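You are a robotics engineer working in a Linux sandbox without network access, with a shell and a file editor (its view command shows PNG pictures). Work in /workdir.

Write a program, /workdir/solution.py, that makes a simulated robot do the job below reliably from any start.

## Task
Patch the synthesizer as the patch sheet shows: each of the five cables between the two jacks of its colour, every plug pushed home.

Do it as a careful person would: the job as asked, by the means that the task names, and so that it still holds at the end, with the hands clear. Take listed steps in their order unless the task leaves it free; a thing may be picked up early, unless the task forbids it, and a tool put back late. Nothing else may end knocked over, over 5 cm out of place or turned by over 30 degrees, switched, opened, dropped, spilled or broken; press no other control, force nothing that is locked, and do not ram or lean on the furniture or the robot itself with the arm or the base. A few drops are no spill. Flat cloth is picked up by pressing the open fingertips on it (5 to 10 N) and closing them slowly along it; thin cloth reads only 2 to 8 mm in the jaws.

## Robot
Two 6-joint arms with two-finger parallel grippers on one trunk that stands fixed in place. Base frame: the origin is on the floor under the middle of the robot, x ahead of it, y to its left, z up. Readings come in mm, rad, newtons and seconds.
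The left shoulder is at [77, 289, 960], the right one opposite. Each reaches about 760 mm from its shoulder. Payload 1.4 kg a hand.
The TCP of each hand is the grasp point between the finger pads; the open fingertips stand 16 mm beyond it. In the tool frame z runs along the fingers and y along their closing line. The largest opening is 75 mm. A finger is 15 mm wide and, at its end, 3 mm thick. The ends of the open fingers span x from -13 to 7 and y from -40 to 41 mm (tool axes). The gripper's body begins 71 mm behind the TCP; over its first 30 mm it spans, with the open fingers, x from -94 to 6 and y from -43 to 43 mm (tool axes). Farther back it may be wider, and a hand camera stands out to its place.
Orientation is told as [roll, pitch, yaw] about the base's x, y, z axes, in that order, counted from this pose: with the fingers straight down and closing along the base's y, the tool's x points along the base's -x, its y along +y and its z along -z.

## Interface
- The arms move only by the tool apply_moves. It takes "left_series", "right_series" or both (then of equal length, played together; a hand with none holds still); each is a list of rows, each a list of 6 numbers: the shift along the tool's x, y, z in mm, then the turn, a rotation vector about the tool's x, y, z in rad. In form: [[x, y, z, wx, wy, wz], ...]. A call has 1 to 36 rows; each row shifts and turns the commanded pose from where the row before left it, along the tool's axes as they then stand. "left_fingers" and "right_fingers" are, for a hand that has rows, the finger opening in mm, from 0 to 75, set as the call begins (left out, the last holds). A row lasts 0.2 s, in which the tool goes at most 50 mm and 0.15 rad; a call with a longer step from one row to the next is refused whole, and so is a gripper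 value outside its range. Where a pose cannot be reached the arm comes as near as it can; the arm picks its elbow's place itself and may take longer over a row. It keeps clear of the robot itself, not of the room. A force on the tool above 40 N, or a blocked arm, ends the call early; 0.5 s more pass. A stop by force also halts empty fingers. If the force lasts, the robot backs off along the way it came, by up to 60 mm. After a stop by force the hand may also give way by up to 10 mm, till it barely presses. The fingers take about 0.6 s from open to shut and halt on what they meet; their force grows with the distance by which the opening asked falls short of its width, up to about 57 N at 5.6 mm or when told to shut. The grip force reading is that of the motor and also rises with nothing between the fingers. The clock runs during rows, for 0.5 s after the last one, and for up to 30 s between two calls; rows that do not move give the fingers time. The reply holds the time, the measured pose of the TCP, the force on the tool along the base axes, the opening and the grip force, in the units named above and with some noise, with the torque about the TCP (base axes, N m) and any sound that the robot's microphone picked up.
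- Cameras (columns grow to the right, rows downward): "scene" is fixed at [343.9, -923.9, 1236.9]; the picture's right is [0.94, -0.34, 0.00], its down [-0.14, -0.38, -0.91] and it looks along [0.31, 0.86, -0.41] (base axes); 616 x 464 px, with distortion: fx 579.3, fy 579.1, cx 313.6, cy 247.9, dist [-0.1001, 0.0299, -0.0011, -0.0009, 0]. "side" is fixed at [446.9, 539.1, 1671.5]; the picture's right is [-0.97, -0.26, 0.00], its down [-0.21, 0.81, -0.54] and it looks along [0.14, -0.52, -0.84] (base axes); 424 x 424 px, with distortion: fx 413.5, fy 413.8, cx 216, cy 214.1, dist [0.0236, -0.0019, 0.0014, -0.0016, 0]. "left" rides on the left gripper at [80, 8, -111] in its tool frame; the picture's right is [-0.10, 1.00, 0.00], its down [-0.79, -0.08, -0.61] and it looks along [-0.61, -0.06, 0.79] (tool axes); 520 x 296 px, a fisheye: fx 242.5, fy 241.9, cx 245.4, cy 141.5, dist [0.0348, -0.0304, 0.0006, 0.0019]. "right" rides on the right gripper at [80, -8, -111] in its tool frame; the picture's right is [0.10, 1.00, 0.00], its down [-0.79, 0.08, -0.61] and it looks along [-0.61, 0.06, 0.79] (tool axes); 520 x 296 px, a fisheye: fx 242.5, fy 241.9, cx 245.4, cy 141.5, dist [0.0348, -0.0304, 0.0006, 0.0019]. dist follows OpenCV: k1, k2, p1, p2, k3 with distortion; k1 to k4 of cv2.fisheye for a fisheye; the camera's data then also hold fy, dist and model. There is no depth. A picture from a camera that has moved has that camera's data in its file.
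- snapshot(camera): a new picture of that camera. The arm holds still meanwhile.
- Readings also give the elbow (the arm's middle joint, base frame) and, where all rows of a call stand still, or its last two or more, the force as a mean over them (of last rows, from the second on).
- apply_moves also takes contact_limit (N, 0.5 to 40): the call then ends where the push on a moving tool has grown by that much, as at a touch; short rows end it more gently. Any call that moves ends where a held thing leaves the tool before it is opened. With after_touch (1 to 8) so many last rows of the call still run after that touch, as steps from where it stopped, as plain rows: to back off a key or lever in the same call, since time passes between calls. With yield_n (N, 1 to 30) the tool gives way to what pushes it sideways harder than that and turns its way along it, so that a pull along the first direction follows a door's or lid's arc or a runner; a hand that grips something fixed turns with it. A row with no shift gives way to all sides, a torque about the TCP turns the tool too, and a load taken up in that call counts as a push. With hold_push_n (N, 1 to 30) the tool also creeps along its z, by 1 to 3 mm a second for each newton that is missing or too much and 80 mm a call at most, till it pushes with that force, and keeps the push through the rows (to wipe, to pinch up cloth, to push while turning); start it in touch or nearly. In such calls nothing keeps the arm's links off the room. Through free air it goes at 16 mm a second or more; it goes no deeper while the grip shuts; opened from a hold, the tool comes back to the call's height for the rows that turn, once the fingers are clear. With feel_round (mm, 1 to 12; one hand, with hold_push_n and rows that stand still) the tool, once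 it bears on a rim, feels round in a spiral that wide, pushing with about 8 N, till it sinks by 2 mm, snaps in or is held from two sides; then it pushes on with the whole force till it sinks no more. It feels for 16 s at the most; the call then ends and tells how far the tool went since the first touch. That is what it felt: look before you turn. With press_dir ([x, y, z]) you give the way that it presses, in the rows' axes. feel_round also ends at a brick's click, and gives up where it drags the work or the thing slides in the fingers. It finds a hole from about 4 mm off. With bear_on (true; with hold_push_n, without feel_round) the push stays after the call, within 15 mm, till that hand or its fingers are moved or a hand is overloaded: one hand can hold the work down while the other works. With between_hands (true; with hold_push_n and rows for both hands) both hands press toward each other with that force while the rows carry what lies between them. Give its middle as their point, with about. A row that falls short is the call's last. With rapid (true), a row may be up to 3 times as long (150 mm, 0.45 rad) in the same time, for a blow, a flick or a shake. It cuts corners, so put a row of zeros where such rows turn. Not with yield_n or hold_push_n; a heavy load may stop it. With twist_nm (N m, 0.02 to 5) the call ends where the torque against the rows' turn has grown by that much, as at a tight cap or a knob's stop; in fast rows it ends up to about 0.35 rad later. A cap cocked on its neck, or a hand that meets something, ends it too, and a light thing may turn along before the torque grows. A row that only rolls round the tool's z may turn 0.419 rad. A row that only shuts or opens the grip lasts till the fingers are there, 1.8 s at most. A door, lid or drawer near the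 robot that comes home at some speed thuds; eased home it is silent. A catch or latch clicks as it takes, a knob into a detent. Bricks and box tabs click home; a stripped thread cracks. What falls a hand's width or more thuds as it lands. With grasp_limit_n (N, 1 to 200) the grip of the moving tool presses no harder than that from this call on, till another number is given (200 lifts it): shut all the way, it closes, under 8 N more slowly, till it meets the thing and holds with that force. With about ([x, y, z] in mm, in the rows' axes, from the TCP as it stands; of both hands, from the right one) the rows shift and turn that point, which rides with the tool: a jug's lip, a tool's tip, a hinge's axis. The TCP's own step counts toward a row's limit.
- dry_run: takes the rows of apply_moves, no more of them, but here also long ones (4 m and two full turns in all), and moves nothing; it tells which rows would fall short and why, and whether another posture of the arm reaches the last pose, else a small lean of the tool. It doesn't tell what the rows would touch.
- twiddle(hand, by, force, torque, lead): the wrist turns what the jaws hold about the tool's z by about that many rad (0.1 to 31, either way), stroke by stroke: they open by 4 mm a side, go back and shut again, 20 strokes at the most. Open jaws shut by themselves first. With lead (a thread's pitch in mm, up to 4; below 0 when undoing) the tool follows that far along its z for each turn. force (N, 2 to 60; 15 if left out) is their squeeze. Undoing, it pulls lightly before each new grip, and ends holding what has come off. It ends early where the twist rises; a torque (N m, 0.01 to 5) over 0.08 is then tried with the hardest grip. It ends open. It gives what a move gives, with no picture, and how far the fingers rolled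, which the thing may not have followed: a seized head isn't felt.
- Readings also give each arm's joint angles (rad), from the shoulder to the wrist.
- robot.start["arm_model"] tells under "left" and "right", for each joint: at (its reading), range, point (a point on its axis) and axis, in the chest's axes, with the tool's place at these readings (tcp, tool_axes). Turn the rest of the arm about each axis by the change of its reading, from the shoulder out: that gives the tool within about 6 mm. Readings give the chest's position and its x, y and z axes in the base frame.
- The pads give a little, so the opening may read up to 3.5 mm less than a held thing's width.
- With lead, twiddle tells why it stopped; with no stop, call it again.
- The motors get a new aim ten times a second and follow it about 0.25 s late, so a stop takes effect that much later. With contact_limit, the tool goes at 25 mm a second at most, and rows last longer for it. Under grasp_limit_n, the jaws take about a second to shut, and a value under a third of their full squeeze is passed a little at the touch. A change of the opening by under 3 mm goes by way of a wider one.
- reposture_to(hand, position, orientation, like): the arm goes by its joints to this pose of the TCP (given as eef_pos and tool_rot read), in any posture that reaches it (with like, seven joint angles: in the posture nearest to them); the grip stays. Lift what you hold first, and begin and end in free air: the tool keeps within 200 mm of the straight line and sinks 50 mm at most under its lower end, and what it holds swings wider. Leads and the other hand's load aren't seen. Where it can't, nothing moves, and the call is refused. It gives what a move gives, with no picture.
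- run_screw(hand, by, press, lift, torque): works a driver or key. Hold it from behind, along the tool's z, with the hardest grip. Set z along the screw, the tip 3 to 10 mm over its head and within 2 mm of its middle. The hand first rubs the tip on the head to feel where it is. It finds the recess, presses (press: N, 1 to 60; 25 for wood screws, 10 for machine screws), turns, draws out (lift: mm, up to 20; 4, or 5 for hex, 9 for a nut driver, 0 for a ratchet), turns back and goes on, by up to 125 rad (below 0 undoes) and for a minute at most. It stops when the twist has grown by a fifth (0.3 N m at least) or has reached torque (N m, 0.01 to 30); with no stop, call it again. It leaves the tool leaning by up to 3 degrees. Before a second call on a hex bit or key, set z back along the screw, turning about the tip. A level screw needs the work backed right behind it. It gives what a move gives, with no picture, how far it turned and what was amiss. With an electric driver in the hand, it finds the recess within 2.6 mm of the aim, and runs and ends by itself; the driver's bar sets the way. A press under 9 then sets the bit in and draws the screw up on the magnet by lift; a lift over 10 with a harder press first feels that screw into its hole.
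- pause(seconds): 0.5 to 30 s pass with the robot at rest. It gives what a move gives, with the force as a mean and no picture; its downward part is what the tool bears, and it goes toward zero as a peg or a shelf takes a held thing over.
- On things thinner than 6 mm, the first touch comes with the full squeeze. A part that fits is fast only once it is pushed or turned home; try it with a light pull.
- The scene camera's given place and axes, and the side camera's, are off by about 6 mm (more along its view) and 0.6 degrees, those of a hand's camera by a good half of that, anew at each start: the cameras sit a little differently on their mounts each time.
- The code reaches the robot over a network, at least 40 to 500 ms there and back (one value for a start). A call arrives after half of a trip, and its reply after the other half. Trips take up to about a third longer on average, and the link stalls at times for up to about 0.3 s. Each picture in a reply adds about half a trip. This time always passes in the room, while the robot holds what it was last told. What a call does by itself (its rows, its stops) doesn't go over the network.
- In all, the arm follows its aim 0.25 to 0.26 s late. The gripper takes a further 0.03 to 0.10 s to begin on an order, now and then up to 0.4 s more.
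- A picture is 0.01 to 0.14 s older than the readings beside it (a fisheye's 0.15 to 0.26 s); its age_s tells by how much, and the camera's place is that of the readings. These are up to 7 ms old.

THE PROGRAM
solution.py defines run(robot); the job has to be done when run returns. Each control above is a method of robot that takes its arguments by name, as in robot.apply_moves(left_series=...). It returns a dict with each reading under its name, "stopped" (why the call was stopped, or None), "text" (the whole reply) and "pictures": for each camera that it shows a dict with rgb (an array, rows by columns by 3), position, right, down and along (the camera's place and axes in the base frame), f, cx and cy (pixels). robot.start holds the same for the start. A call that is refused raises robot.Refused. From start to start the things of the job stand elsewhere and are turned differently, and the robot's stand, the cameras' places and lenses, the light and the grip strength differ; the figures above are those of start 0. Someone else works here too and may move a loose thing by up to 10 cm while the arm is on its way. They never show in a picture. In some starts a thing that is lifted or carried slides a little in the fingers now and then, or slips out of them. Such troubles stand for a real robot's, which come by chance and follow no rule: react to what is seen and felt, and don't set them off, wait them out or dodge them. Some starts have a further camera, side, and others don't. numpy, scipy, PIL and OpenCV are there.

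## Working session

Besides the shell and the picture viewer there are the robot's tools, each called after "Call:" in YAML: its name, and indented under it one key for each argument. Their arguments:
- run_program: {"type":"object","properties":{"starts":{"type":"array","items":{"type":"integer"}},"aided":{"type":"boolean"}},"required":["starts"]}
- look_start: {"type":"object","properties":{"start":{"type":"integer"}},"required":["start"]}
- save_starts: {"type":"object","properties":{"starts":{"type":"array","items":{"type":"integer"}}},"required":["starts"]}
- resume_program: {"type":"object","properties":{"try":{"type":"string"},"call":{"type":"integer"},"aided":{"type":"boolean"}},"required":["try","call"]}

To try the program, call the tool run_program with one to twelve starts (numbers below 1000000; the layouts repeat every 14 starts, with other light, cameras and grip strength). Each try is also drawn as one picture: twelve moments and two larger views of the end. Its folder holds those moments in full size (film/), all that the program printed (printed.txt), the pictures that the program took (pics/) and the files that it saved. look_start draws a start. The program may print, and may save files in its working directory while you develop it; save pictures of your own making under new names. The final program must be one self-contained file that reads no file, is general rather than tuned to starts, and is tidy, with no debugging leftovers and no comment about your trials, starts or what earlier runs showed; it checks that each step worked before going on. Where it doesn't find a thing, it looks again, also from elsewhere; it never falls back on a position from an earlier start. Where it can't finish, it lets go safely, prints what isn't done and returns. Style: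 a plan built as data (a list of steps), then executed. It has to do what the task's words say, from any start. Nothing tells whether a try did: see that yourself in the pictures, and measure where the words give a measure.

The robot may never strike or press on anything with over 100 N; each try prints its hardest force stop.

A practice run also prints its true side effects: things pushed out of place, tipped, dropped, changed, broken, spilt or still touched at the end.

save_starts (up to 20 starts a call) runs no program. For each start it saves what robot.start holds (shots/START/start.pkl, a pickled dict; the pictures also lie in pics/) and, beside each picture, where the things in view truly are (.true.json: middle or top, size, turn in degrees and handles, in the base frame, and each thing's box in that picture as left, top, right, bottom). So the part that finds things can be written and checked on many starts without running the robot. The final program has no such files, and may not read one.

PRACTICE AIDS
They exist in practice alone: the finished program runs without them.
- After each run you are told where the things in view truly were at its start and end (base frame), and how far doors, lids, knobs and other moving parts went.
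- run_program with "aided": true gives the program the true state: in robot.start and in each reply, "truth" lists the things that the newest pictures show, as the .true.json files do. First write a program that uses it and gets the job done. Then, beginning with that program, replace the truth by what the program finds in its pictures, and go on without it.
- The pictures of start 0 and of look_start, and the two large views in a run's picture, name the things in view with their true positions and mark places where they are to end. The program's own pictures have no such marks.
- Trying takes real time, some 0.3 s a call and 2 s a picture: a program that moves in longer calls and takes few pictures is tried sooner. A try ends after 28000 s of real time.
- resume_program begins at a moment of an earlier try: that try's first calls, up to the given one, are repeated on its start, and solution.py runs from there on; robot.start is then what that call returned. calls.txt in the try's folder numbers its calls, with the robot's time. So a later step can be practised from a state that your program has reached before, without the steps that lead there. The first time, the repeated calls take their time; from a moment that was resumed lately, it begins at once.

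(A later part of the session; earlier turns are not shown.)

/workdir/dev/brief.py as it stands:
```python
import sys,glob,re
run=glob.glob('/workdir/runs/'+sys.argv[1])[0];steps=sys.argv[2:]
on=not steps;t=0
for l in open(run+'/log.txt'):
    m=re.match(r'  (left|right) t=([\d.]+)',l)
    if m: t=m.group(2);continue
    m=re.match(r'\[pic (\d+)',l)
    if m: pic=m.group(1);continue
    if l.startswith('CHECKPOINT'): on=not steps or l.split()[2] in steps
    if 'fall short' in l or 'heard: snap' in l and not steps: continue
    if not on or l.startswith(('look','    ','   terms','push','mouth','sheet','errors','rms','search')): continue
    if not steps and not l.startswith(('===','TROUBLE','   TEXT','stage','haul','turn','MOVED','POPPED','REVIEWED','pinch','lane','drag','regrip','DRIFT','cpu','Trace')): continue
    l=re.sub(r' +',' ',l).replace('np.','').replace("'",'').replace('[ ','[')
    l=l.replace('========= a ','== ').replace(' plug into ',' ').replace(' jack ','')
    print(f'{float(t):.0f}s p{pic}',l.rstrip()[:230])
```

Call:
run_program:
  starts: [28,29,30,33,34,35,36,37,38,39,41,54]
  aided: true

```text
start 28: the program ran to its end; ended at 1087 s after 667 calls; force stops 0; side effects: none; picture: runs/020_start28/film.png
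truly, at the start (base frame, mm): red patch cable middle [582.0, 330.0, 746.0]; red patch plug middle [473.0, 352.0, 750.0], turned -90.0 degrees; red patch plug middle [473.0, 308.0, 750.0], turned -90.0 degrees; yellow patch cable middle [582.0, 235.0, 746.0]; yellow patch plug middle [473.0, 257.0, 750.0], turned -90.0 degrees; yellow patch plug middle [473.0, 213.0, 750.0], turned -90.0 degrees; green patch cable middle [582.0, -245.0, 746.0]; green patch plug middle [473.0, -223.0, 750.0], turned -90.0 degrees; green patch plug middle [473.0, -267.0, 750.0], turned -90.0 degrees; blue patch cable middle [582.0, -340.0, 746.0]; blue patch plug middle [473.0, -318.0, 750.0], turned -90.0 degrees; blue patch plug middle [473.0, -362.0, 750.0], turned -90.0 degrees; purple patch cable middle [713.0, 24.0, 746.0]; purple patch plug middle [691.0, -85.0, 750.0], turned 0.0 degrees; purple patch plug middle [735.0, -85.0, 750.0], turned 0.0 degrees; desk synthesizer middle [528.0, -5.0, 777.0], turned -90.0 degrees
truly, at the end (base frame, mm): red patch cable middle [529.0, 82.0, 890.0]; red patch plug middle [481.0, 19.0, 806.0], turned -137.0 degrees; red patch plug middle [526.0, 67.0, 807.0], turned -95.0 degrees; yellow patch cable middle [530.0, 118.0, 906.0]; yellow patch plug middle [480.0, 115.0, 807.0], turned -148.0 degrees; yellow patch plug middle [526.0, 115.0, 806.0], turned -85.0 degrees; green patch cable middle [498.0, -88.0, 898.0]; green patch plug middle [526.0, -77.0, 806.0], turned -84.0 degrees; green patch plug middle [480.0, -29.0, 806.0], turned -64.0 degrees; blue patch cable middle [544.0, -81.0, 886.0]; blue patch plug middle [480.0, -77.0, 807.0], turned -86.0 degrees; blue patch plug middle [526.0, -29.0, 806.0], turned -65.0 degrees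; purple patch cable middle [531.0, -66.0, 881.0]; purple patch plug middle [526.0, 19.0, 807.0], turned 167.0 degrees; purple patch plug middle [480.0, -125.0, 806.0], turned -70.0 degrees
All plugs are home.

start 29: the program ran to its end; ended at 1766 s after 927 calls; force stops 1, the hardest at 40 N; side effects: none; picture: runs/020_start29/film.png
truly, at the start (base frame, mm): red patch cable middle [579.0, 285.0, 746.0]; red patch plug middle [470.0, 307.0, 750.0], turned -90.0 degrees; red patch plug middle [470.0, 263.0, 750.0], turned -90.0 degrees; yellow patch cable middle [579.0, 190.0, 746.0]; yellow patch plug middle [470.0, 212.0, 750.0], turned -90.0 degrees; yellow patch plug middle [470.0, 168.0, 750.0], turned -90.0 degrees; green patch cable middle [579.0, -290.0, 746.0]; green patch plug middle [470.0, -268.0, 750.0], turned -90.0 degrees; green patch plug middle [470.0, -312.0, 750.0], turned -90.0 degrees; blue patch cable middle [579.0, -385.0, 746.0]; blue patch plug middle [470.0, -363.0, 750.0], turned -90.0 degrees; blue patch plug middle [470.0, -407.0, 750.0], turned -90.0 degrees; purple patch cable middle [710.0, -21.0, 746.0]; purple patch plug middle [688.0, -130.0, 750.0], turned 0.0 degrees; purple patch plug middle [732.0, -130.0, 750.0], turned 0.0 degrees; desk synthesizer middle [525.0, -50.0, 777.0], turned -90.0 degrees
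truly, at the end (base frame, mm): red patch cable middle [526.0, 51.0, 868.0]; red patch plug middle [479.0, -27.0, 806.0], turned -137.0 degrees; red patch plug middle [525.0, 21.0, 806.0], turned -82.0 degrees; yellow patch cable middle [538.0, 108.0, 883.0]; yellow patch plug middle [478.0, 68.0, 806.0], turned -153.0 degrees; yellow patch plug middle [524.0, 69.0, 806.0], turned -97.0 degrees; green patch cable middle [540.0, -78.0, 896.0]; green patch plug middle [527.0, -123.0, 807.0], turned -60.0 degrees; green patch plug middle [481.0, -76.0, 806.0], turned -63.0 degrees; blue patch cable middle [539.0, -136.0, 882.0]; blue patch plug middle [481.0, -124.0, 807.0], turned -71.0 degrees; blue patch plug middle [526.0, -75.0, 806.0], turned -65.0 degrees; purple patch cable middle [524.0, -88.0, 868.0]; purple patch plug middle [482.0, -172.0, 806.0], turned -103.0 degrees; purple patch plug middle [526.0, -27.0, 806.0], turned 125.0 degrees; desk synthesizer middle [528.0, -51.0, 777.0], turned -89.0 degrees
a purple plug into IN jack 6: the right arm was stopped: stopped in row 1 (right hand): the force on the tool passed its limit at 40 N (the readings are from after the stop); the commanded pose is now the measured one
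a purple plug into OUT jack 3: no hand gets at a purple plug
a purple plug into IN jack 6: the right arm was stopped: stopped in row 22 (right hand): the held thing left the tool; the commanded pose is now the measured one

start 30: the program ran to its end; ended at 1623 s after 990 calls; force stops 1, the hardest at 40 N; side effects: none; picture: runs/020_start30/film.png
truly, at the start (base frame, mm): red patch cable middle [579.0, 285.0, 746.0]; red patch plug middle [470.0, 307.0, 750.0], turned -90.0 degrees; red patch plug middle [470.0, 263.0, 750.0], turned -90.0 degrees; yellow patch cable middle [579.0, 190.0, 746.0]; yellow patch plug middle [470.0, 212.0, 750.0], turned -90.0 degrees; yellow patch plug middle [470.0, 168.0, 750.0], turned -90.0 degrees; green patch cable middle [579.0, -290.0, 746.0]; green patch plug middle [470.0, -268.0, 750.0], turned -90.0 degrees; green patch plug middle [470.0, -312.0, 750.0], turned -90.0 degrees; blue patch cable middle [579.0, -385.0, 746.0]; blue patch plug middle [470.0, -363.0, 750.0], turned -90.0 degrees; blue patch plug middle [470.0, -407.0, 750.0], turned -90.0 degrees; purple patch cable middle [710.0, -21.0, 746.0]; purple patch plug middle [688.0, -130.0, 750.0], turned 0.0 degrees; purple patch plug middle [732.0, -130.0, 750.0], turned 0.0 degrees; desk synthesizer middle [525.0, -50.0, 777.0], turned -90.0 degrees
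truly, at the end (base frame, mm): red patch cable middle [522.0, 51.0, 874.0]; red patch plug middle [478.0, -26.0, 806.0], turned -122.0 degrees; red patch plug middle [524.0, 21.0, 806.0], turned -85.0 degrees; yellow patch cable middle [530.0, 106.0, 891.0]; yellow patch plug middle [478.0, 70.0, 806.0], turned -138.0 degrees; yellow patch plug middle [523.0, 70.0, 806.0], turned -103.0 degrees; green patch cable middle [531.0, -94.0, 903.0]; green patch plug middle [524.0, -122.0, 806.0], turned -77.0 degrees; green patch plug middle [478.0, -74.0, 806.0], turned -74.0 degrees; blue patch cable middle [542.0, -140.0, 867.0]; blue patch plug middle [478.0, -122.0, 806.0], turned -89.0 degrees; blue patch plug middle [523.0, -74.0, 806.0], turned -72.0 degrees; purple patch cable middle [544.0, -106.0, 868.0]; purple patch plug middle [477.0, -170.0, 806.0], turned -59.0 degrees; purple patch plug middle [523.0, -26.0, 806.0], turned -73.0 degrees
a purple plug into IN jack 6: the right arm was stopped: stopped in row 1 (right hand): the force on the tool passed its limit at 40 N (the readings are from after the stop); the commanded pose is now the measured one
a red plug into IN jack 3: the pin does not find the jack
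All plugs are home.

start 33: the program ran to its end; ended at 1090 s after 663 calls; force stops 0; side effects: none; picture: runs/020_start33/film.png
truly, at the start (base frame, mm): red patch cable middle [571.0, 288.0, 746.0]; red patch plug middle [462.0, 308.0, 750.0], turned -89.0 degrees; red patch plug middle [463.0, 264.0, 750.0], turned -89.0 degrees; yellow patch cable middle [573.0, 193.0, 746.0]; yellow patch plug middle [464.0, 213.0, 750.0], turned -89.0 degrees; yellow patch plug middle [465.0, 169.0, 750.0], turned -89.0 degrees; green patch cable middle [583.0, -286.0, 746.0]; green patch plug middle [474.0, -267.0, 750.0], turned -89.0 degrees; green patch plug middle [475.0, -311.0, 750.0], turned -89.0 degrees; blue patch cable middle [585.0, -382.0, 746.0]; blue patch plug middle [476.0, -362.0, 750.0], turned -89.0 degrees; blue patch plug middle [477.0, -406.0, 750.0], turned -89.0 degrees; purple patch cable middle [709.0, -15.0, 746.0]; purple patch plug middle [689.0, -125.0, 750.0], turned 1.0 degrees; purple patch plug middle [733.0, -124.0, 750.0], turned 1.0 degrees; desk synthesizer middle [524.0, -48.0, 777.0], turned -89.0 degrees
truly, at the end (base frame, mm): red patch cable middle [509.0, 11.0, 909.0]; red patch plug middle [476.0, -25.0, 807.0], turned -99.0 degrees; red patch plug middle [521.0, 24.0, 807.0], turned -96.0 degrees; yellow patch cable middle [538.0, 119.0, 860.0]; yellow patch plug middle [474.0, 71.0, 806.0], turned -150.0 degrees; yellow patch plug middle [520.0, 72.0, 806.0], turned -97.0 degrees; green patch cable middle [492.0, -144.0, 889.0]; green patch plug middle [524.0, -120.0, 806.0], turned -104.0 degrees; green patch plug middle [477.0, -73.0, 806.0], turned -77.0 degrees; blue patch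 cable middle [546.0, -133.0, 866.0]; blue patch plug middle [478.0, -121.0, 806.0], turned -80.0 degrees; blue patch plug middle [523.0, -72.0, 807.0], turned -74.0 degrees; purple patch cable middle [553.0, -96.0, 863.0]; purple patch plug middle [479.0, -169.0, 806.0], turned -80.0 degrees; purple patch plug middle [521.0, -24.0, 806.0], turned -57.0 degrees
All plugs are home.

start 34: the program ran to its end; ended at 1285 s after 804 calls; force stops 0; side effects: none; picture: runs/020_start34/film.png
truly, at the start (base frame, mm): red patch cable middle [578.0, 249.0, 746.0]; red patch plug middle [469.0, 269.0, 750.0], turned -89.0 degrees; red patch plug middle [470.0, 225.0, 750.0], turned -89.0 degrees; yellow patch cable middle [580.0, 154.0, 746.0]; yellow patch plug middle [470.0, 174.0, 750.0], turned -89.0 degrees; yellow patch plug middle [471.0, 130.0, 750.0], turned -89.0 degrees; green patch cable middle [589.0, -325.0, 746.0]; green patch plug middle [479.0, -306.0, 750.0], turned -89.0 degrees; green patch plug middle [480.0, -350.0, 750.0], turned -89.0 degrees; blue patch cable middle [590.0, -421.0, 746.0]; blue patch plug middle [481.0, -401.0, 750.0], turned -89.0 degrees; blue patch plug middle [482.0, -445.0, 750.0], turned -89.0 degrees; purple patch cable middle [715.0, -55.0, 746.0]; purple patch plug middle [695.0, -164.0, 750.0], turned 1.0 degrees; purple patch plug middle [739.0, -163.0, 750.0], turned 1.0 degrees; desk synthesizer middle [530.0, -87.0, 777.0], turned -89.0 degrees
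truly, at the end (base frame, mm): red patch cable middle [517.0, -29.0, 909.0]; red patch plug middle [482.0, -63.0, 806.0], turned -101.0 degrees; red patch plug middle [527.0, -15.0, 807.0], turned -84.0 degrees; yellow patch cable middle [543.0, 83.0, 858.0]; yellow patch plug middle [480.0, 32.0, 807.0], turned -140.0 degrees; yellow patch plug middle [526.0, 33.0, 806.0], turned -86.0 degrees; green patch cable middle [526.0, -136.0, 907.0]; green patch plug middle [530.0, -159.0, 806.0], turned -70.0 degrees; green patch plug middle [483.0, -112.0, 806.0], turned -59.0 degrees; blue patch cable middle [540.0, -168.0, 887.0]; blue patch plug middle [484.0, -160.0, 807.0], turned -81.0 degrees; blue patch plug middle [529.0, -111.0, 806.0], turned -60.0 degrees; purple patch cable middle [555.0, -128.0, 833.0]; purple patch plug middle [485.0, -208.0, 807.0], turned -90.0 degrees; purple patch plug middle [528.0, -63.0, 806.0], turned -50.0 degrees
All plugs are home.

start 35: the program ran to its end; ended at 1398 s after 648 calls; force stops 1, the hardest at 40 N; side effects: none; picture: runs/020_start35/film.png
truly, at the start (base frame, mm): red patch cable middle [579.0, 285.0, 746.0]; red patch plug middle [470.0, 307.0, 750.0], turned -90.0 degrees; red patch plug middle [470.0, 263.0, 750.0], turned -90.0 degrees; yellow patch cable middle [579.0, 190.0, 746.0]; yellow patch plug middle [470.0, 212.0, 750.0], turned -90.0 degrees; yellow patch plug middle [470.0, 168.0, 750.0], turned -90.0 degrees; green patch cable middle [579.0, -290.0, 746.0]; green patch plug middle [470.0, -268.0, 750.0], turned -90.0 degrees; green patch plug middle [470.0, -312.0, 750.0], turned -90.0 degrees; blue patch cable middle [579.0, -385.0, 746.0]; blue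 patch plug middle [470.0, -363.0, 750.0], turned -90.0 degrees; blue patch plug middle [470.0, -407.0, 750.0], turned -90.0 degrees; purple patch cable middle [710.0, -21.0, 746.0]; purple patch plug middle [688.0, -130.0, 750.0], turned 0.0 degrees; purple patch plug middle [732.0, -130.0, 750.0], turned 0.0 degrees; desk synthesizer middle [525.0, -50.0, 777.0], turned -90.0 degrees
truly, at the end (base frame, mm): red patch cable middle [522.0, 48.0, 908.0]; red patch plug middle [482.0, 20.0, 806.0], turned -106.0 degrees; red patch plug middle [531.0, 64.0, 806.0], turned -101.0 degrees; yellow patch cable middle [541.0, 182.0, 815.0]; yellow patch plug middle [488.0, 115.0, 807.0], turned -135.0 degrees; yellow patch plug middle [534.0, 112.0, 807.0], turned -71.0 degrees; green patch cable middle [498.0, -110.0, 871.0]; green patch plug middle [522.0, -79.0, 806.0], turned -103.0 degrees; green patch plug middle [479.0, -29.0, 807.0], turned -54.0 degrees; blue patch cable middle [546.0, -92.0, 866.0]; blue patch plug middle [477.0, -76.0, 806.0], turned -91.0 degrees; blue patch plug middle [525.0, -31.0, 806.0], turned -67.0 degrees; purple patch cable middle [549.0, -66.0, 872.0]; purple patch plug middle [474.0, -124.0, 806.0], turned -82.0 degrees; purple patch plug middle [528.0, 17.0, 807.0], turned -65.0 degrees
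a purple plug into IN jack 6: the right arm was stopped: stopped in row 1 (right hand): the force on the tool passed its limit at 40 N (the readings are from after the stop); the commanded pose is now the measured one
a red plug into OUT jack 2: the plug's body is not in the jaws (they read 0.0 mm)
All plugs are home.

start 36: the program ran to its end; ended at 1804 s after 967 calls; force stops 1, the hardest at 40 N; side effects: none; picture: runs/020_start36/film.png
truly, at the start (base frame, mm): red patch cable middle [737.0, 301.0, 746.0]; red patch plug middle [675.0, 393.0, 750.0], turned -134.0 degrees; red patch plug middle [644.0, 361.0, 750.0], turned -134.0 degrees; yellow patch cable middle [671.0, 233.0, 746.0]; yellow patch plug middle [608.0, 325.0, 750.0], turned -134.0 degrees; yellow patch plug middle [578.0, 293.0, 750.0], turned -134.0 degrees; green patch cable middle [337.0, -111.0, 746.0]; green patch plug middle [274.0, -20.0, 750.0], turned -134.0 degrees; green patch plug middle [244.0, -51.0, 750.0], turned -134.0 degrees; blue patch cable middle [271.0, -179.0, 746.0]; blue patch plug middle [208.0, -88.0, 750.0], turned -134.0 degrees; blue patch plug middle [177.0, -119.0, 750.0], turned -134.0 degrees; purple patch cable middle [618.0, -10.0, 746.0]; purple patch plug middle [527.0, -72.0, 750.0], turned -44.0 degrees; purple patch plug middle [558.0, -103.0, 750.0], turned -44.0 degrees; desk synthesizer middle [465.0, 99.0, 777.0], turned -134.0 degrees
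truly, at the end (base frame, mm): red patch cable middle [737.0, 301.0, 746.0]; red patch plug middle [674.0, 393.0, 750.0], turned -134.0 degrees; red patch plug middle [644.0, 361.0, 750.0], turned -134.0 degrees; yellow patch cable middle [556.0, 266.0, 794.0]; yellow patch plug middle [604.0, 358.0, 753.0], turned -38.0 degrees; yellow patch plug middle [531.0, 228.0, 802.0], turned -18.0 degrees; green patch cable middle [379.0, 30.0, 850.0]; green patch plug middle [415.0, 47.0, 806.0], turned -129.0 degrees; green patch plug middle [415.0, 114.0, 806.0], turned -129.0 degrees; blue patch cable middle [439.0, 23.0, 845.0]; blue patch plug middle [382.0, 79.0, 806.0], turned -112.0 degrees; blue patch plug middle [448.0, 82.0, 806.0], turned -135.0 degrees; purple patch cable middle [432.0, 39.0, 874.0]; purple patch plug middle [481.0, 116.0, 806.0], turned 74.0 degrees; purple patch plug middle [348.0, 45.0, 806.0], turned -112.0 degrees; orange band t-shirt middle [441.0, -472.0, 771.0], its own corners (two of the hem, then the upper outer ends) [[496.0, -528.0, 737.0], [438.0, -484.0, 737.0], [473.0, -373.0, 736.0], [421.0, -569.0, 736.0]], the middle of its top edge [392.0, -404.0, 740.0], 19% lying open
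a blue plug into IN jack 5: the right arm cannot reach its way
a blue plug into OUT jack 4: the plug sits too badly in the hand to reach its jack
a green plug into IN jack 4: the left arm was stopped: stopped in row 1 (left hand): the force on the tool passed its limit at 40 N (the readings are from after the stop); the commanded pose is now the measured one
a green plug into IN jack 4: the left arm cannot reach its way
a green plug into IN jack 4: the left arm cannot reach its way
a purple plug into IN jack 6: the right arm was stopped: out of reach
a purple plug into OUT jack 3: the pin does not find the jack
a purple plug into OUT jack 3: the plug's body is not in the jaws (they read 2.3 mm)
a yellow plug into OUT jack 1: the plug's body is not in the jaws (they read 0.0 mm)

start 37: the program ran to its end; ended at 1448 s after 864 calls; force stops 0; side effects: none; picture: runs/020_start37/film.png
truly, at the start (base frame, mm): red patch cable middle [577.0, 288.0, 746.0]; red patch plug middle [468.0, 309.0, 750.0], turned -89.0 degrees; red patch plug middle [469.0, 265.0, 750.0], turned -89.0 degrees; yellow patch cable middle [579.0, 193.0, 746.0]; yellow patch plug middle [469.0, 213.0, 750.0], turned -89.0 degrees; yellow patch plug middle [470.0, 170.0, 750.0], turned -89.0 degrees; green patch cable middle [585.0, -286.0, 746.0]; green patch plug middle [476.0, -266.0, 750.0], turned -89.0 degrees; green patch plug middle [477.0, -310.0, 750.0], turned -89.0 degrees; blue patch cable middle [587.0, -382.0, 746.0]; blue patch plug middle [478.0, -361.0, 750.0], turned -89.0 degrees; blue patch plug middle [478.0, -405.0, 750.0], turned -89.0 degrees; purple patch cable middle [713.0, -16.0, 746.0]; purple patch plug middle [692.0, -125.0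, 750.0], turned 1.0 degrees; purple patch plug middle [736.0, -125.0, 750.0], turned 1.0 degrees; desk synthesizer middle [528.0, -48.0, 777.0], turned -89.0 degrees
truly, at the end (base frame, mm): red patch cable middle [513.0, 5.0, 908.0]; red patch plug middle [476.0, -25.0, 806.0], turned -104.0 degrees; red patch plug middle [520.0, 25.0, 806.0], turned -98.0 degrees; yellow patch cable middle [539.0, 118.0, 861.0]; yellow patch plug middle [473.0, 71.0, 806.0], turned -142.0 degrees; yellow patch plug middle [519.0, 73.0, 806.0], turned -95.0 degrees; green patch cable middle [508.0, -153.0, 860.0]; green patch plug middle [525.0, -119.0, 806.0], turned -107.0 degrees; green patch plug middle [477.0, -73.0, 806.0], turned -31.0 degrees; blue patch cable middle [548.0, -130.0, 872.0]; blue patch plug middle [479.0, -121.0, 806.0], turned -91.0 degrees; blue patch plug middle [523.0, -71.0, 806.0], turned -65.0 degrees; purple patch cable middle [542.0, -108.0, 866.0]; purple patch plug middle [480.0, -169.0, 806.0], turned -104.0 degrees; purple patch plug middle [522.0, -23.0, 806.0], turned -86.0 degrees
the purple cable out from behind the synthesizer: no loose purple plug is in sight
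All plugs are home.

start 38: the program ran to its end; ended at 1686 s after 1016 calls; force stops 0; side effects: none; picture: runs/020_start38/film.png
truly, at the start (base frame, mm): red patch cable middle [562.0, 393.0, 746.0]; red patch plug middle [452.0, 409.0, 750.0], turned -87.0 degrees; red patch plug middle [455.0, 365.0, 750.0], turned -87.0 degrees; yellow patch cable middle [568.0, 299.0, 746.0]; yellow patch plug middle [458.0, 314.0, 750.0], turned -87.0 degrees; yellow patch plug middle [460.0, 270.0, 750.0], turned -87.0 degrees; green patch cable middle [595.0, -180.0, 746.0]; green patch plug middle [485.0, -165.0, 750.0], turned -87.0 degrees; green patch plug middle [488.0, -209.0, 750.0], turned -87.0 degrees; blue patch cable middle [600.0, -275.0, 746.0]; blue patch plug middle [491.0, -260.0, 750.0], turned -87.0 degrees; blue patch plug middle [493.0, -304.0, 750.0], turned -87.0 degrees; purple patch cable middle [711.0, 95.0, 746.0]; purple patch plug middle [695.0, -14.0, 750.0], turned 3.0 degrees; purple patch plug middle [739.0, -12.0, 750.0], turned 3.0 degrees; desk synthesizer middle [528.0, 56.0, 777.0], turned -87.0 degrees
truly, at the end (base frame, mm): red patch cable middle [513.0, 111.0, 909.0]; red patch plug middle [478.0, 77.0, 807.0], turned -95.0 degrees; red patch plug middle [521.0, 128.0, 806.0], turned -89.0 degrees; yellow patch cable middle [532.0, 226.0, 865.0]; yellow patch plug middle [473.0, 173.0, 806.0], turned -134.0 degrees; yellow patch plug middle [518.0, 176.0, 806.0], turned -82.0 degrees; green patch cable middle [515.0, -50.0, 863.0]; green patch plug middle [530.0, -16.0, 806.0], turned -102.0 degrees; green patch plug middle [481.0, 29.0, 806.0], turned -35.0 degrees; blue patch cable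 middle [552.0, -26.0, 874.0]; blue patch plug middle [484.0, -19.0, 806.0], turned -77.0 degrees; blue patch plug middle [527.0, 32.0, 806.0], turned -50.0 degrees; purple patch cable middle [532.0, 22.0, 841.0]; purple patch plug middle [524.0, 80.0, 806.0], turned -158.0 degrees; purple patch plug middle [486.0, -67.0, 806.0], turned 32.0 degrees
a purple plug into IN jack 6: the pin does not find the jack
a purple plug into IN jack 6: the plug has slipped
a purple plug into IN jack 6: the plug does not stand in its jack
a purple plug into IN jack 6: the plug's body is not in the jaws (they read 2.4 mm)
All plugs are home.

start 39: the program ran to its end; ended at 1768 s after 930 calls; force stops 0; side effects: none; picture: runs/020_start39/film.png
truly, at the start (base frame, mm): red patch cable middle [579.0, 185.0, 746.0]; red patch plug middle [470.0, 207.0, 750.0], turned -90.0 degrees; red patch plug middle [470.0, 163.0, 750.0], turned -90.0 degrees; yellow patch cable middle [579.0, 90.0, 746.0]; yellow patch plug middle [470.0, 112.0, 750.0], turned -90.0 degrees; yellow patch plug middle [470.0, 68.0, 750.0], turned -90.0 degrees; green patch cable middle [579.0, -390.0, 746.0]; green patch plug middle [470.0, -368.0, 750.0], turned -90.0 degrees; green patch plug middle [470.0, -412.0, 750.0], turned -90.0 degrees; blue patch cable middle [579.0, -485.0, 746.0]; blue patch plug middle [470.0, -463.0, 750.0], turned -90.0 degrees; blue patch plug middle [470.0, -507.0, 750.0], turned -90.0 degrees; purple patch cable middle [710.0, -121.0, 746.0]; purple patch plug middle [688.0, -230.0, 750.0], turned 0.0 degrees; purple patch plug middle [732.0, -230.0, 750.0], turned 0.0 degrees; desk synthesizer middle [525.0, -150.0, 777.0], turned -90.0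 degrees
truly, at the end (base frame, mm): red patch cable middle [514.0, -90.0, 908.0]; red patch plug middle [477.0, -126.0, 807.0], turned -98.0 degrees; red patch plug middle [523.0, -78.0, 806.0], turned -97.0 degrees; yellow patch cable middle [540.0, 18.0, 865.0]; yellow patch plug middle [478.0, -30.0, 806.0], turned -150.0 degrees; yellow patch plug middle [523.0, -30.0, 806.0], turned -96.0 degrees; green patch cable middle [525.0, -246.0, 875.0]; green patch plug middle [523.0, -222.0, 806.0], turned -77.0 degrees; green patch plug middle [478.0, -174.0, 806.0], turned -59.0 degrees; blue patch cable middle [534.0, -236.0, 884.0]; blue patch plug middle [478.0, -222.0, 806.0], turned -105.0 degrees; blue patch plug middle [523.0, -174.0, 806.0], turned -63.0 degrees; purple patch cable middle [543.0, -207.0, 828.0]; purple patch plug middle [477.0, -270.0, 806.0], turned 10.0 degrees; purple patch plug middle [523.0, -126.0, 806.0], turned -58.0 degrees; desk synthesizer middle [525.0, -150.0, 777.0], turned -90.0 degrees
a green plug into IN jack 4: the pin does not find the jack
a purple plug into IN jack 6: the pin does not find the jack
All plugs are home.

start 41: the program ran to its end; ended at 1282 s after 701 calls; force stops 0; side effects: none; picture: runs/020_start41/film.png
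truly, at the start (base frame, mm): red patch cable middle [579.0, 285.0, 746.0]; red patch plug middle [470.0, 307.0, 750.0], turned -90.0 degrees; red patch plug middle [470.0, 263.0, 750.0], turned -90.0 degrees; yellow patch cable middle [579.0, 190.0, 746.0]; yellow patch plug middle [470.0, 212.0, 750.0], turned -90.0 degrees; yellow patch plug middle [470.0, 168.0, 750.0], turned -90.0 degrees; green patch cable middle [579.0, -290.0, 746.0]; green patch plug middle [470.0, -268.0, 750.0], turned -90.0 degrees; green patch plug middle [470.0, -312.0, 750.0], turned -90.0 degrees; blue patch cable middle [579.0, -385.0, 746.0]; blue patch plug middle [470.0, -363.0, 750.0], turned -90.0 degrees; blue patch plug middle [470.0, -407.0, 750.0], turned -90.0 degrees; purple patch cable middle [710.0, -21.0, 746.0]; purple patch plug middle [688.0, -130.0, 750.0], turned 0.0 degrees; purple patch plug middle [732.0, -130.0, 750.0], turned 0.0 degrees; desk synthesizer middle [525.0, -50.0, 777.0], turned -90.0 degrees
truly, at the end (base frame, mm): red patch cable middle [506.0, 12.0, 909.0]; red patch plug middle [477.0, -26.0, 807.0], turned -100.0 degrees; red patch plug middle [523.0, 22.0, 807.0], turned -79.0 degrees; yellow patch cable middle [539.0, 117.0, 870.0]; yellow patch plug middle [477.0, 70.0, 806.0], turned -138.0 degrees; yellow patch plug middle [523.0, 70.0, 806.0], turned -100.0 degrees; green patch cable middle [503.0, -141.0, 891.0]; green patch plug middle [523.0, -122.0, 807.0], turned -99.0 degrees; green patch plug middle [477.0, -74.0, 806.0], turned -49.0 degrees; blue patch cable middle [544.0, -126.0, 879.0]; blue patch plug middle [477.0, -122.0, 807.0], turned -74.0 degrees; blue patch plug middle [523.0, -74.0, 807.0], turned -70.0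 degrees; purple patch cable middle [516.0, -121.0, 890.0]; purple patch plug middle [523.0, -26.0, 806.0], turned 130.0 degrees; purple patch plug middle [477.0, -170.0, 807.0], turned -99.0 degrees
a blue plug into OUT jack 4: the plug is no longer where it was seen
All plugs are home.

start 54: the program ran to its end; ended at 1754 s after 923 calls; force stops 0; side effects: none; picture: runs/020_start54/film.png
truly, at the start (base frame, mm): red patch cable middle [269.0, 182.0, 746.0]; red patch plug middle [176.0, 121.0, 750.0], turned -45.0 degrees; red patch plug middle [207.0, 90.0, 750.0], turned -45.0 degrees; yellow patch cable middle [336.0, 115.0, 746.0]; yellow patch plug middle [244.0, 54.0, 750.0], turned -45.0 degrees; yellow patch plug middle [275.0, 23.0, 750.0], turned -45.0 degrees; green patch cable middle [675.0, -224.0, 746.0]; green patch plug middle [583.0, -286.0, 750.0], turned -45.0 degrees; green patch plug middle [614.0, -317.0, 750.0], turned -45.0 degrees; blue patch cable middle [742.0, -291.0, 746.0]; blue patch plug middle [650.0, -353.0, 750.0], turned -45.0 degrees; blue patch plug middle [681.0, -384.0, 750.0], turned -45.0 degrees; purple patch cable middle [578.0, 59.0, 746.0]; purple patch plug middle [639.0, -34.0, 750.0], turned 45.0 degrees; purple patch plug middle [671.0, -3.0, 750.0], turned 45.0 degrees; desk synthesizer middle [468.0, -93.0, 777.0], turned -45.0 degrees
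truly, at the end (base frame, mm): red patch cable middle [269.0, 182.0, 746.0]; red patch plug middle [176.0, 121.0, 750.0], turned -45.0 degrees; red patch plug middle [208.0, 90.0, 750.0], turned -45.0 degrees; yellow patch cable middle [336.0, 115.0, 746.0]; yellow patch plug middle [244.0, 54.0, 750.0], turned -45.0 degrees; yellow patch plug middle [275.0, 23.0, 750.0], turned -45.0 degrees; green patch cable middle [507.0, -180.0, 827.0]; green patch plug middle [517.0, -145.0, 806.0], turned -8.0 degrees; green patch plug middle [451.0, -143.0, 806.0], turned 18.0 degrees; blue patch cable middle [443.0, -113.0, 837.0]; blue patch plug middle [485.0, -177.0, 806.0], turned -48.0 degrees; blue patch plug middle [484.0, -111.0, 806.0], turned -8.0 degrees; purple patch cable middle [586.0, -248.0, 788.0]; purple patch plug middle [619.0, -344.0, 750.0], turned -99.0 degrees; purple patch plug middle [519.0, -211.0, 806.0], turned 28.0 degrees; teal band t-shirt middle [448.0, 478.0, 771.0], its own corners (two of the hem, then the upper outer ends) [[391.0, 423.0, 737.0], [435.0, 481.0, 737.0], [546.0, 447.0, 736.0], [350.0, 499.0, 736.0]], the middle of its top edge [515.0, 528.0, 740.0], 19% lying open
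a blue plug into IN jack 5: the plug is no longer where it was seen
a green plug into IN jack 4: the plug's body is not in the jaws (they read 0.0 mm)
a green plug into IN jack 4: the plug is no longer where it was seen
a purple plug into IN jack 6: the right arm cannot reach its way
a purple plug into IN jack 6: the plug sits too badly in the hand to reach its jack
a purple plug into IN jack 6: the pin does not find the jack
```

```bash
cd /workdir; cp -r src dev/src_v6; for s in 28 29 30 33 34 35 37 38 39 41; do echo "--- $s"; python dev/brief.py "020_start$s" | grep -v "regrip" | cut -c1-110 | awk '/^[0-9]+s p[0-9]+ ==/{sub(/ p[0-9]+ =+/,"");sub(/the purple cable out from behind the synthesizer/,"OUT");printf "%s | ",$0;next} /haul left/{next} /haul|turn|stage|lane|pinch|drag/{printf "(%s) ",$3;next} {printf "\n   %s\n",$0}'; done | cut -c1-600
```

```text
--- 28
93s OUT | (haul) (haul) (pinch) (lane) (drag) 146s OUT | (pinch) (lane) 224s OUT | (haul) (haul) 293s OUT | 
   301s p49 DRIFT (float64(5.771825962192593), float64(4.465134015662443)) 44
305s green OUT5 | 370s blue IN5 | 436s blue OUT4 | 523s green IN4 | 603s purple IN6 | 691s purple OUT3 | 766s yellow OUT1 | 837s yellow IN1 | 909s red OUT2 | 
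   914s p116 DRIFT (float64(216.50680140822226), float64(48.57553520102567)) 7
986s red IN3 | 1061s look at all plugs | 
   1080s p134 REVIEWED [] {(IN, 0): float64(1.0538380714517643), (IN, 2): float64(-0.5134437268787906), (IN, 3): 

   1087s p134 cpu 201.34716363200002
--- 29
98s OUT | (haul) (haul) 183s OUT | 196s green OUT5 | 307s blue IN5 | 392s blue OUT4 | 476s green IN4 | 634s purple IN6 | (turn) 
   656s p74  TEXT [stopped in row 1 (right hand): the force on the tool passed its limit at 40 N (the readings ar

   658s p74 TROUBLE the right arm was stopped: stopped in row 1 (right hand): the force on the tool passed its li
663s purple IN6 | 
   686s p78  TEXT [stopped in row 12 (right hand): the held thing left the tool; the commanded pose is now the me
(stage) 753s purple IN6 | 882s purple OUT3 | 
   1024s p116 TROUBLE no hand gets at a purple plug
1031s yellow OUT1 | 1128s yellow IN1 | (turn) 1221s purple OUT3 | (haul) 
   1279s p140  TEXT [heard: pop]
1315s purple IN6 | 
   1346s p148  TEXT [stopped in row 22 (right hand): the held thing left the tool; the commanded pose is now the 

   1352s p148 TROUBLE the right arm was stopped: stopped in row 22 (right hand): the held thing left the tool; th
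1361s purple IN6 | 1469s purple OUT3 | 1571s red OUT2 | 1683s red IN3 | 
   1766s p182 cpu 271.505904908
--- 30
96s OUT | (haul) (haul) 176s OUT | 188s green OUT5 | 254s blue IN5 | 382s blue OUT4 | 450s green IN4 | 574s purple IN6 | (turn) 
   596s p74  TEXT [stopped in row 1 (right hand): the force on the tool passed its limit at 40 N (the readings ar

   596s p74 TROUBLE the right arm was stopped: stopped in row 1 (right hand): the force on the tool passed its li
601s purple IN6 | (turn) 701s purple OUT3 | 786s yellow OUT1 | 927s yellow IN1 | 1048s red OUT2 | 1133s red IN3 | 
   1373s p155 TROUBLE the pin does not find the
(stage) 1405s red IN3 | 1567s look at all plugs | 
   1617s p179 REVIEWED [] {(IN, 0): float64(-0.21868252070078142), (IN, 2): float64(-0.6168067721978332), (IN, 3)

   1623s p179 cpu 238.519053931
--- 33

   59s p13 DRIFT (float64(3.0090965750635137), float64(5.131072816131791)) 33
92s OUT | (haul) (haul) 168s OUT | 184s green OUT5 | 264s blue IN5 | 351s blue OUT4 | 415s green IN4 | 490s purple IN6 | (turn) 576s purple OUT3 | 652s yellow OUT1 | 750s yellow IN1 | 821s red OUT2 | 937s red IN3 | 1016s look at all plugs | 
   1083s p126 REVIEWED [] {(IN, 0): float64(-0.25557709692247954), (IN, 2): float64(1.1354341517317152), (IN, 3):

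   1090s p126 cpu 171.032119656
--- 34
83s OUT | (haul) (haul) 170s OUT | 188s green OUT5 | 276s blue IN5 | 410s blue OUT4 | 487s green IN4 | 556s purple IN6 | 717s purple OUT3 | 799s yellow OUT1 | 904s yellow IN1 | 1063s red OUT2 | 1142s red IN3 | 1238s look at all plugs | 
   1278s p148 REVIEWED [] {(IN, 0): float64(0.6968729599802828), (IN, 2): float64(-1.3357167693126257), (IN, 3): 

   1285s p148 cpu 206.856170994
--- 35
122s OUT | (haul) (haul) 217s OUT | 232s green OUT5 | 334s blue IN5 | 419s blue OUT4 | 507s green IN4 | 608s purple IN6 | (turn) 
   643s p62  TEXT [stopped in row 1 (right hand): the force on the tool passed its limit at 40 N (the readings ar

   644s p62 TROUBLE the right arm was stopped: stopped in row 1 (right hand): the force on the tool passed its li
650s purple IN6 | (turn) 806s purple OUT3 | 904s yellow OUT1 | 1022s yellow IN1 | 1113s red OUT2 | 
   1142s p102 TROUBLE the plugs body is not in the jaws (they read 0.0 mm)
1146s red OUT2 | 
   1150s p103 DRIFT (float64(148.44277919080918), float64(9.302320741360196)) 5

   1155s p104 DRIFT (float64(43.75408045191597), float64(0.3753122585675658)) 21

   1155s p104 MOVED [3.9 43.6 -0.3 0. 0. -0.1]
1239s red IN3 | 1337s look at all plugs | 
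   1389s p124 REVIEWED [] {(IN, 0): float64(1.5852274359596095), (IN, 2): float64(-0.8684887539436659), (IN, 3): 

   1398s p124 cpu 178.389283453
--- 37
80s OUT | (haul) (haul) (drag) 128s OUT | (pinch) (lane) 200s OUT | 
   350s p59 TROUBLE no loose purple plug is in sight
355s OUT | 
   425s p69  TEXT [stopped in row 9 (left hand): the held thing left the tool; the commanded pose is now the meas
489s green OUT5 | 572s blue IN5 | 638s blue OUT4 | 707s green IN4 | (turn) 793s purple OUT3 | 
   838s p112 DRIFT (float64(6.237470235364663), float64(1.224681802532614)) 18

   863s p115 DRIFT (float64(44.27715424973), float64(9.278382539839276)) 9
899s purple IN6 | 
   903s p120 DRIFT (float64(5.426305569953127), float64(1.7799747758859894)) 34
978s yellow OUT1 | 
   983s p129 DRIFT (float64(6.318810902691435), float64(2.418103989313181)) 33
1051s yellow IN1 | 
   1055s p136 DRIFT (float64(5.488056371254829), float64(2.0921287574205962)) 30
1212s red OUT2 | 
   1217s p154 DRIFT (float64(5.820498334320992), float64(3.827383572497297)) 22
1278s red IN3 | 
   1284s p161 DRIFT (float64(8.464242925695306), float64(2.771407985151086)) 18
1389s look at all plugs | 
   1441s p177 REVIEWED [] {(IN, 0): float64(1.312473498082113), (IN, 2): float64(-1.8031951464087115), (IN, 3): f

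   1448s p177 cpu 286.796064312
--- 38
80s OUT | (haul) (pinch) (lane) 159s OUT | (haul) (haul) 233s OUT | 244s green OUT5 | 314s blue IN5 | 385s blue OUT4 | 450s green IN4 | (turn) 543s purple IN6 | 
   718s p96 TROUBLE the pin does not find the
(stage) 748s purple IN6 | (turn) 
   821s p104 TROUBLE the plug has slipped
829s purple IN6 | 
   849s p107 TROUBLE the plug does not stand in its
854s purple IN6 | (turn) (stage) 
   894s p110 TROUBLE the plugs body is not in the jaws (they read 2.4 mm)
904s purple IN6 | (turn) (stage) 1053s purple OUT3 | (haul) 
   1102s p130  TEXT [heard: pop]
1134s purple IN6 | 1202s purple OUT3 | 1304s yellow OUT1 | 1372s yellow IN1 | 1456s red OUT2 | 1531s red IN3 | 1645s look at all plugs | 
   1681s p195 REVIEWED [] {(IN, 0): float64(0.02038402608479828), (IN, 2): float64(0.5201188163241568), (IN, 3): 

   1686s p195 cpu 310.794637643
--- 39
105s OUT | (haul) (haul) 183s OUT | 197s green OUT5 | 279s blue IN5 | 368s blue OUT4 | 456s green IN4 | 
   696s p77 TROUBLE the pin does not find the
(stage) 734s green IN4 | 824s purple IN6 | (turn) 
   1065s p113 TROUBLE the pin does not find the
(stage) 1101s purple IN6 | 1200s purple OUT3 | 1350s yellow OUT1 | 1445s yellow IN1 | 1539s red OUT2 | 1618s red IN3 | 1701s look at all plugs | 
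   1759s p173 REVIEWED [] {(IN, 0): float64(0.2442138492705226), (IN, 2): float64(1.0697659554574557), (IN, 3): f

   1768s p173 cpu 233.273338945
--- 41
131s OUT | (haul) (haul) 221s OUT | 234s green OUT5 | 324s blue IN5 | 406s blue OUT4 | (turn) 
   449s p58 TROUBLE the plug is no longer where it was seen
454s blue OUT4 | 539s green IN4 | 655s purple IN6 | 759s purple OUT3 | 850s yellow OUT1 | 943s yellow IN1 | 1066s red OUT2 | 1154s red IN3 | 1248s look at all plugs | 
   1274s p132 REVIEWED [] {(IN, 0): float64(0.14531893519472305), (IN, 2): float64(0.5426243582338657), (IN, 3): 

   1282s p132 cpu 174.28419833200002
```

```bash
cd /workdir; ls; ls dev | head -100; wc -l src/*; ls runs | tail -30
```

```text
dev
pics
runs
shots
solution.py
src
start0
base.py
brief.py
build.py
cal.pkl
case.py
ck.py
colours.py
crop.py
ctx.py
devhooks.py
e1.py
e10.py
e11.py
e12.py
e13.py
e14.py
e2.py
e3.py
e4.py
e5.py
e6.py
e7.py
e8.py
e9.py
ed.py
evalp.py
evalset.py
exp1.py
exp2.py
exp3.py
exp4.py
exp5.py
exp6.py
exp7.py
face0.png
face2.png
face5.png
kin.py
last.py
lib.py
m.png
m0.png
m1.png
m2.png
m3.png
m5.png
mkset.py
mock.py
mont.py
offline.py
pace.py
poses.pkl
purp.py
reg.py
seg.py
set17.pkl
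show.py
sight011.pkl
sight012.pkl
src_v1
src_v2
src_v3
src_v4
src_v5
src_v6
synth.py
t1.py
t10.py
t11.py
t12.py
t13.py
t14.py
t15.py
t16.py
t17.py
t18.py
t19.py
t2.py
t20.py
t21.py
t22.py
t23.py
t24.py
t25.py
t26.py
t27.py
t28.py
t29.py
t3.py
t30.py
t31.py
t32.py
t33.py
t34.py
t35.py
t36.py
t37.py
t38.py
t4.py
t40.py
   158 src/a_geo.py
   266 src/b_cam.py
   201 src/c_arm.py
   421 src/d_world.py
    47 src/e_sheet.py
   245 src/e_sight.py
    83 src/e_upright.py
   429 src/f_plan.py
   690 src/g_work.py
   115 src/z_run.py
  2655 total
015_start6
015_start8
016_start16
017_start14
017_start15
017_start17
017_start18
017_start19
017_start20
017_start21
017_start22
017_start23
017_start24
017_start25
017_start26
018_start26
019_start32
019_start40
020_start28
020_start29
020_start30
020_start33
020_start34
020_start35
020_start36
020_start37
020_start38
020_start39
020_start41
020_start54
```

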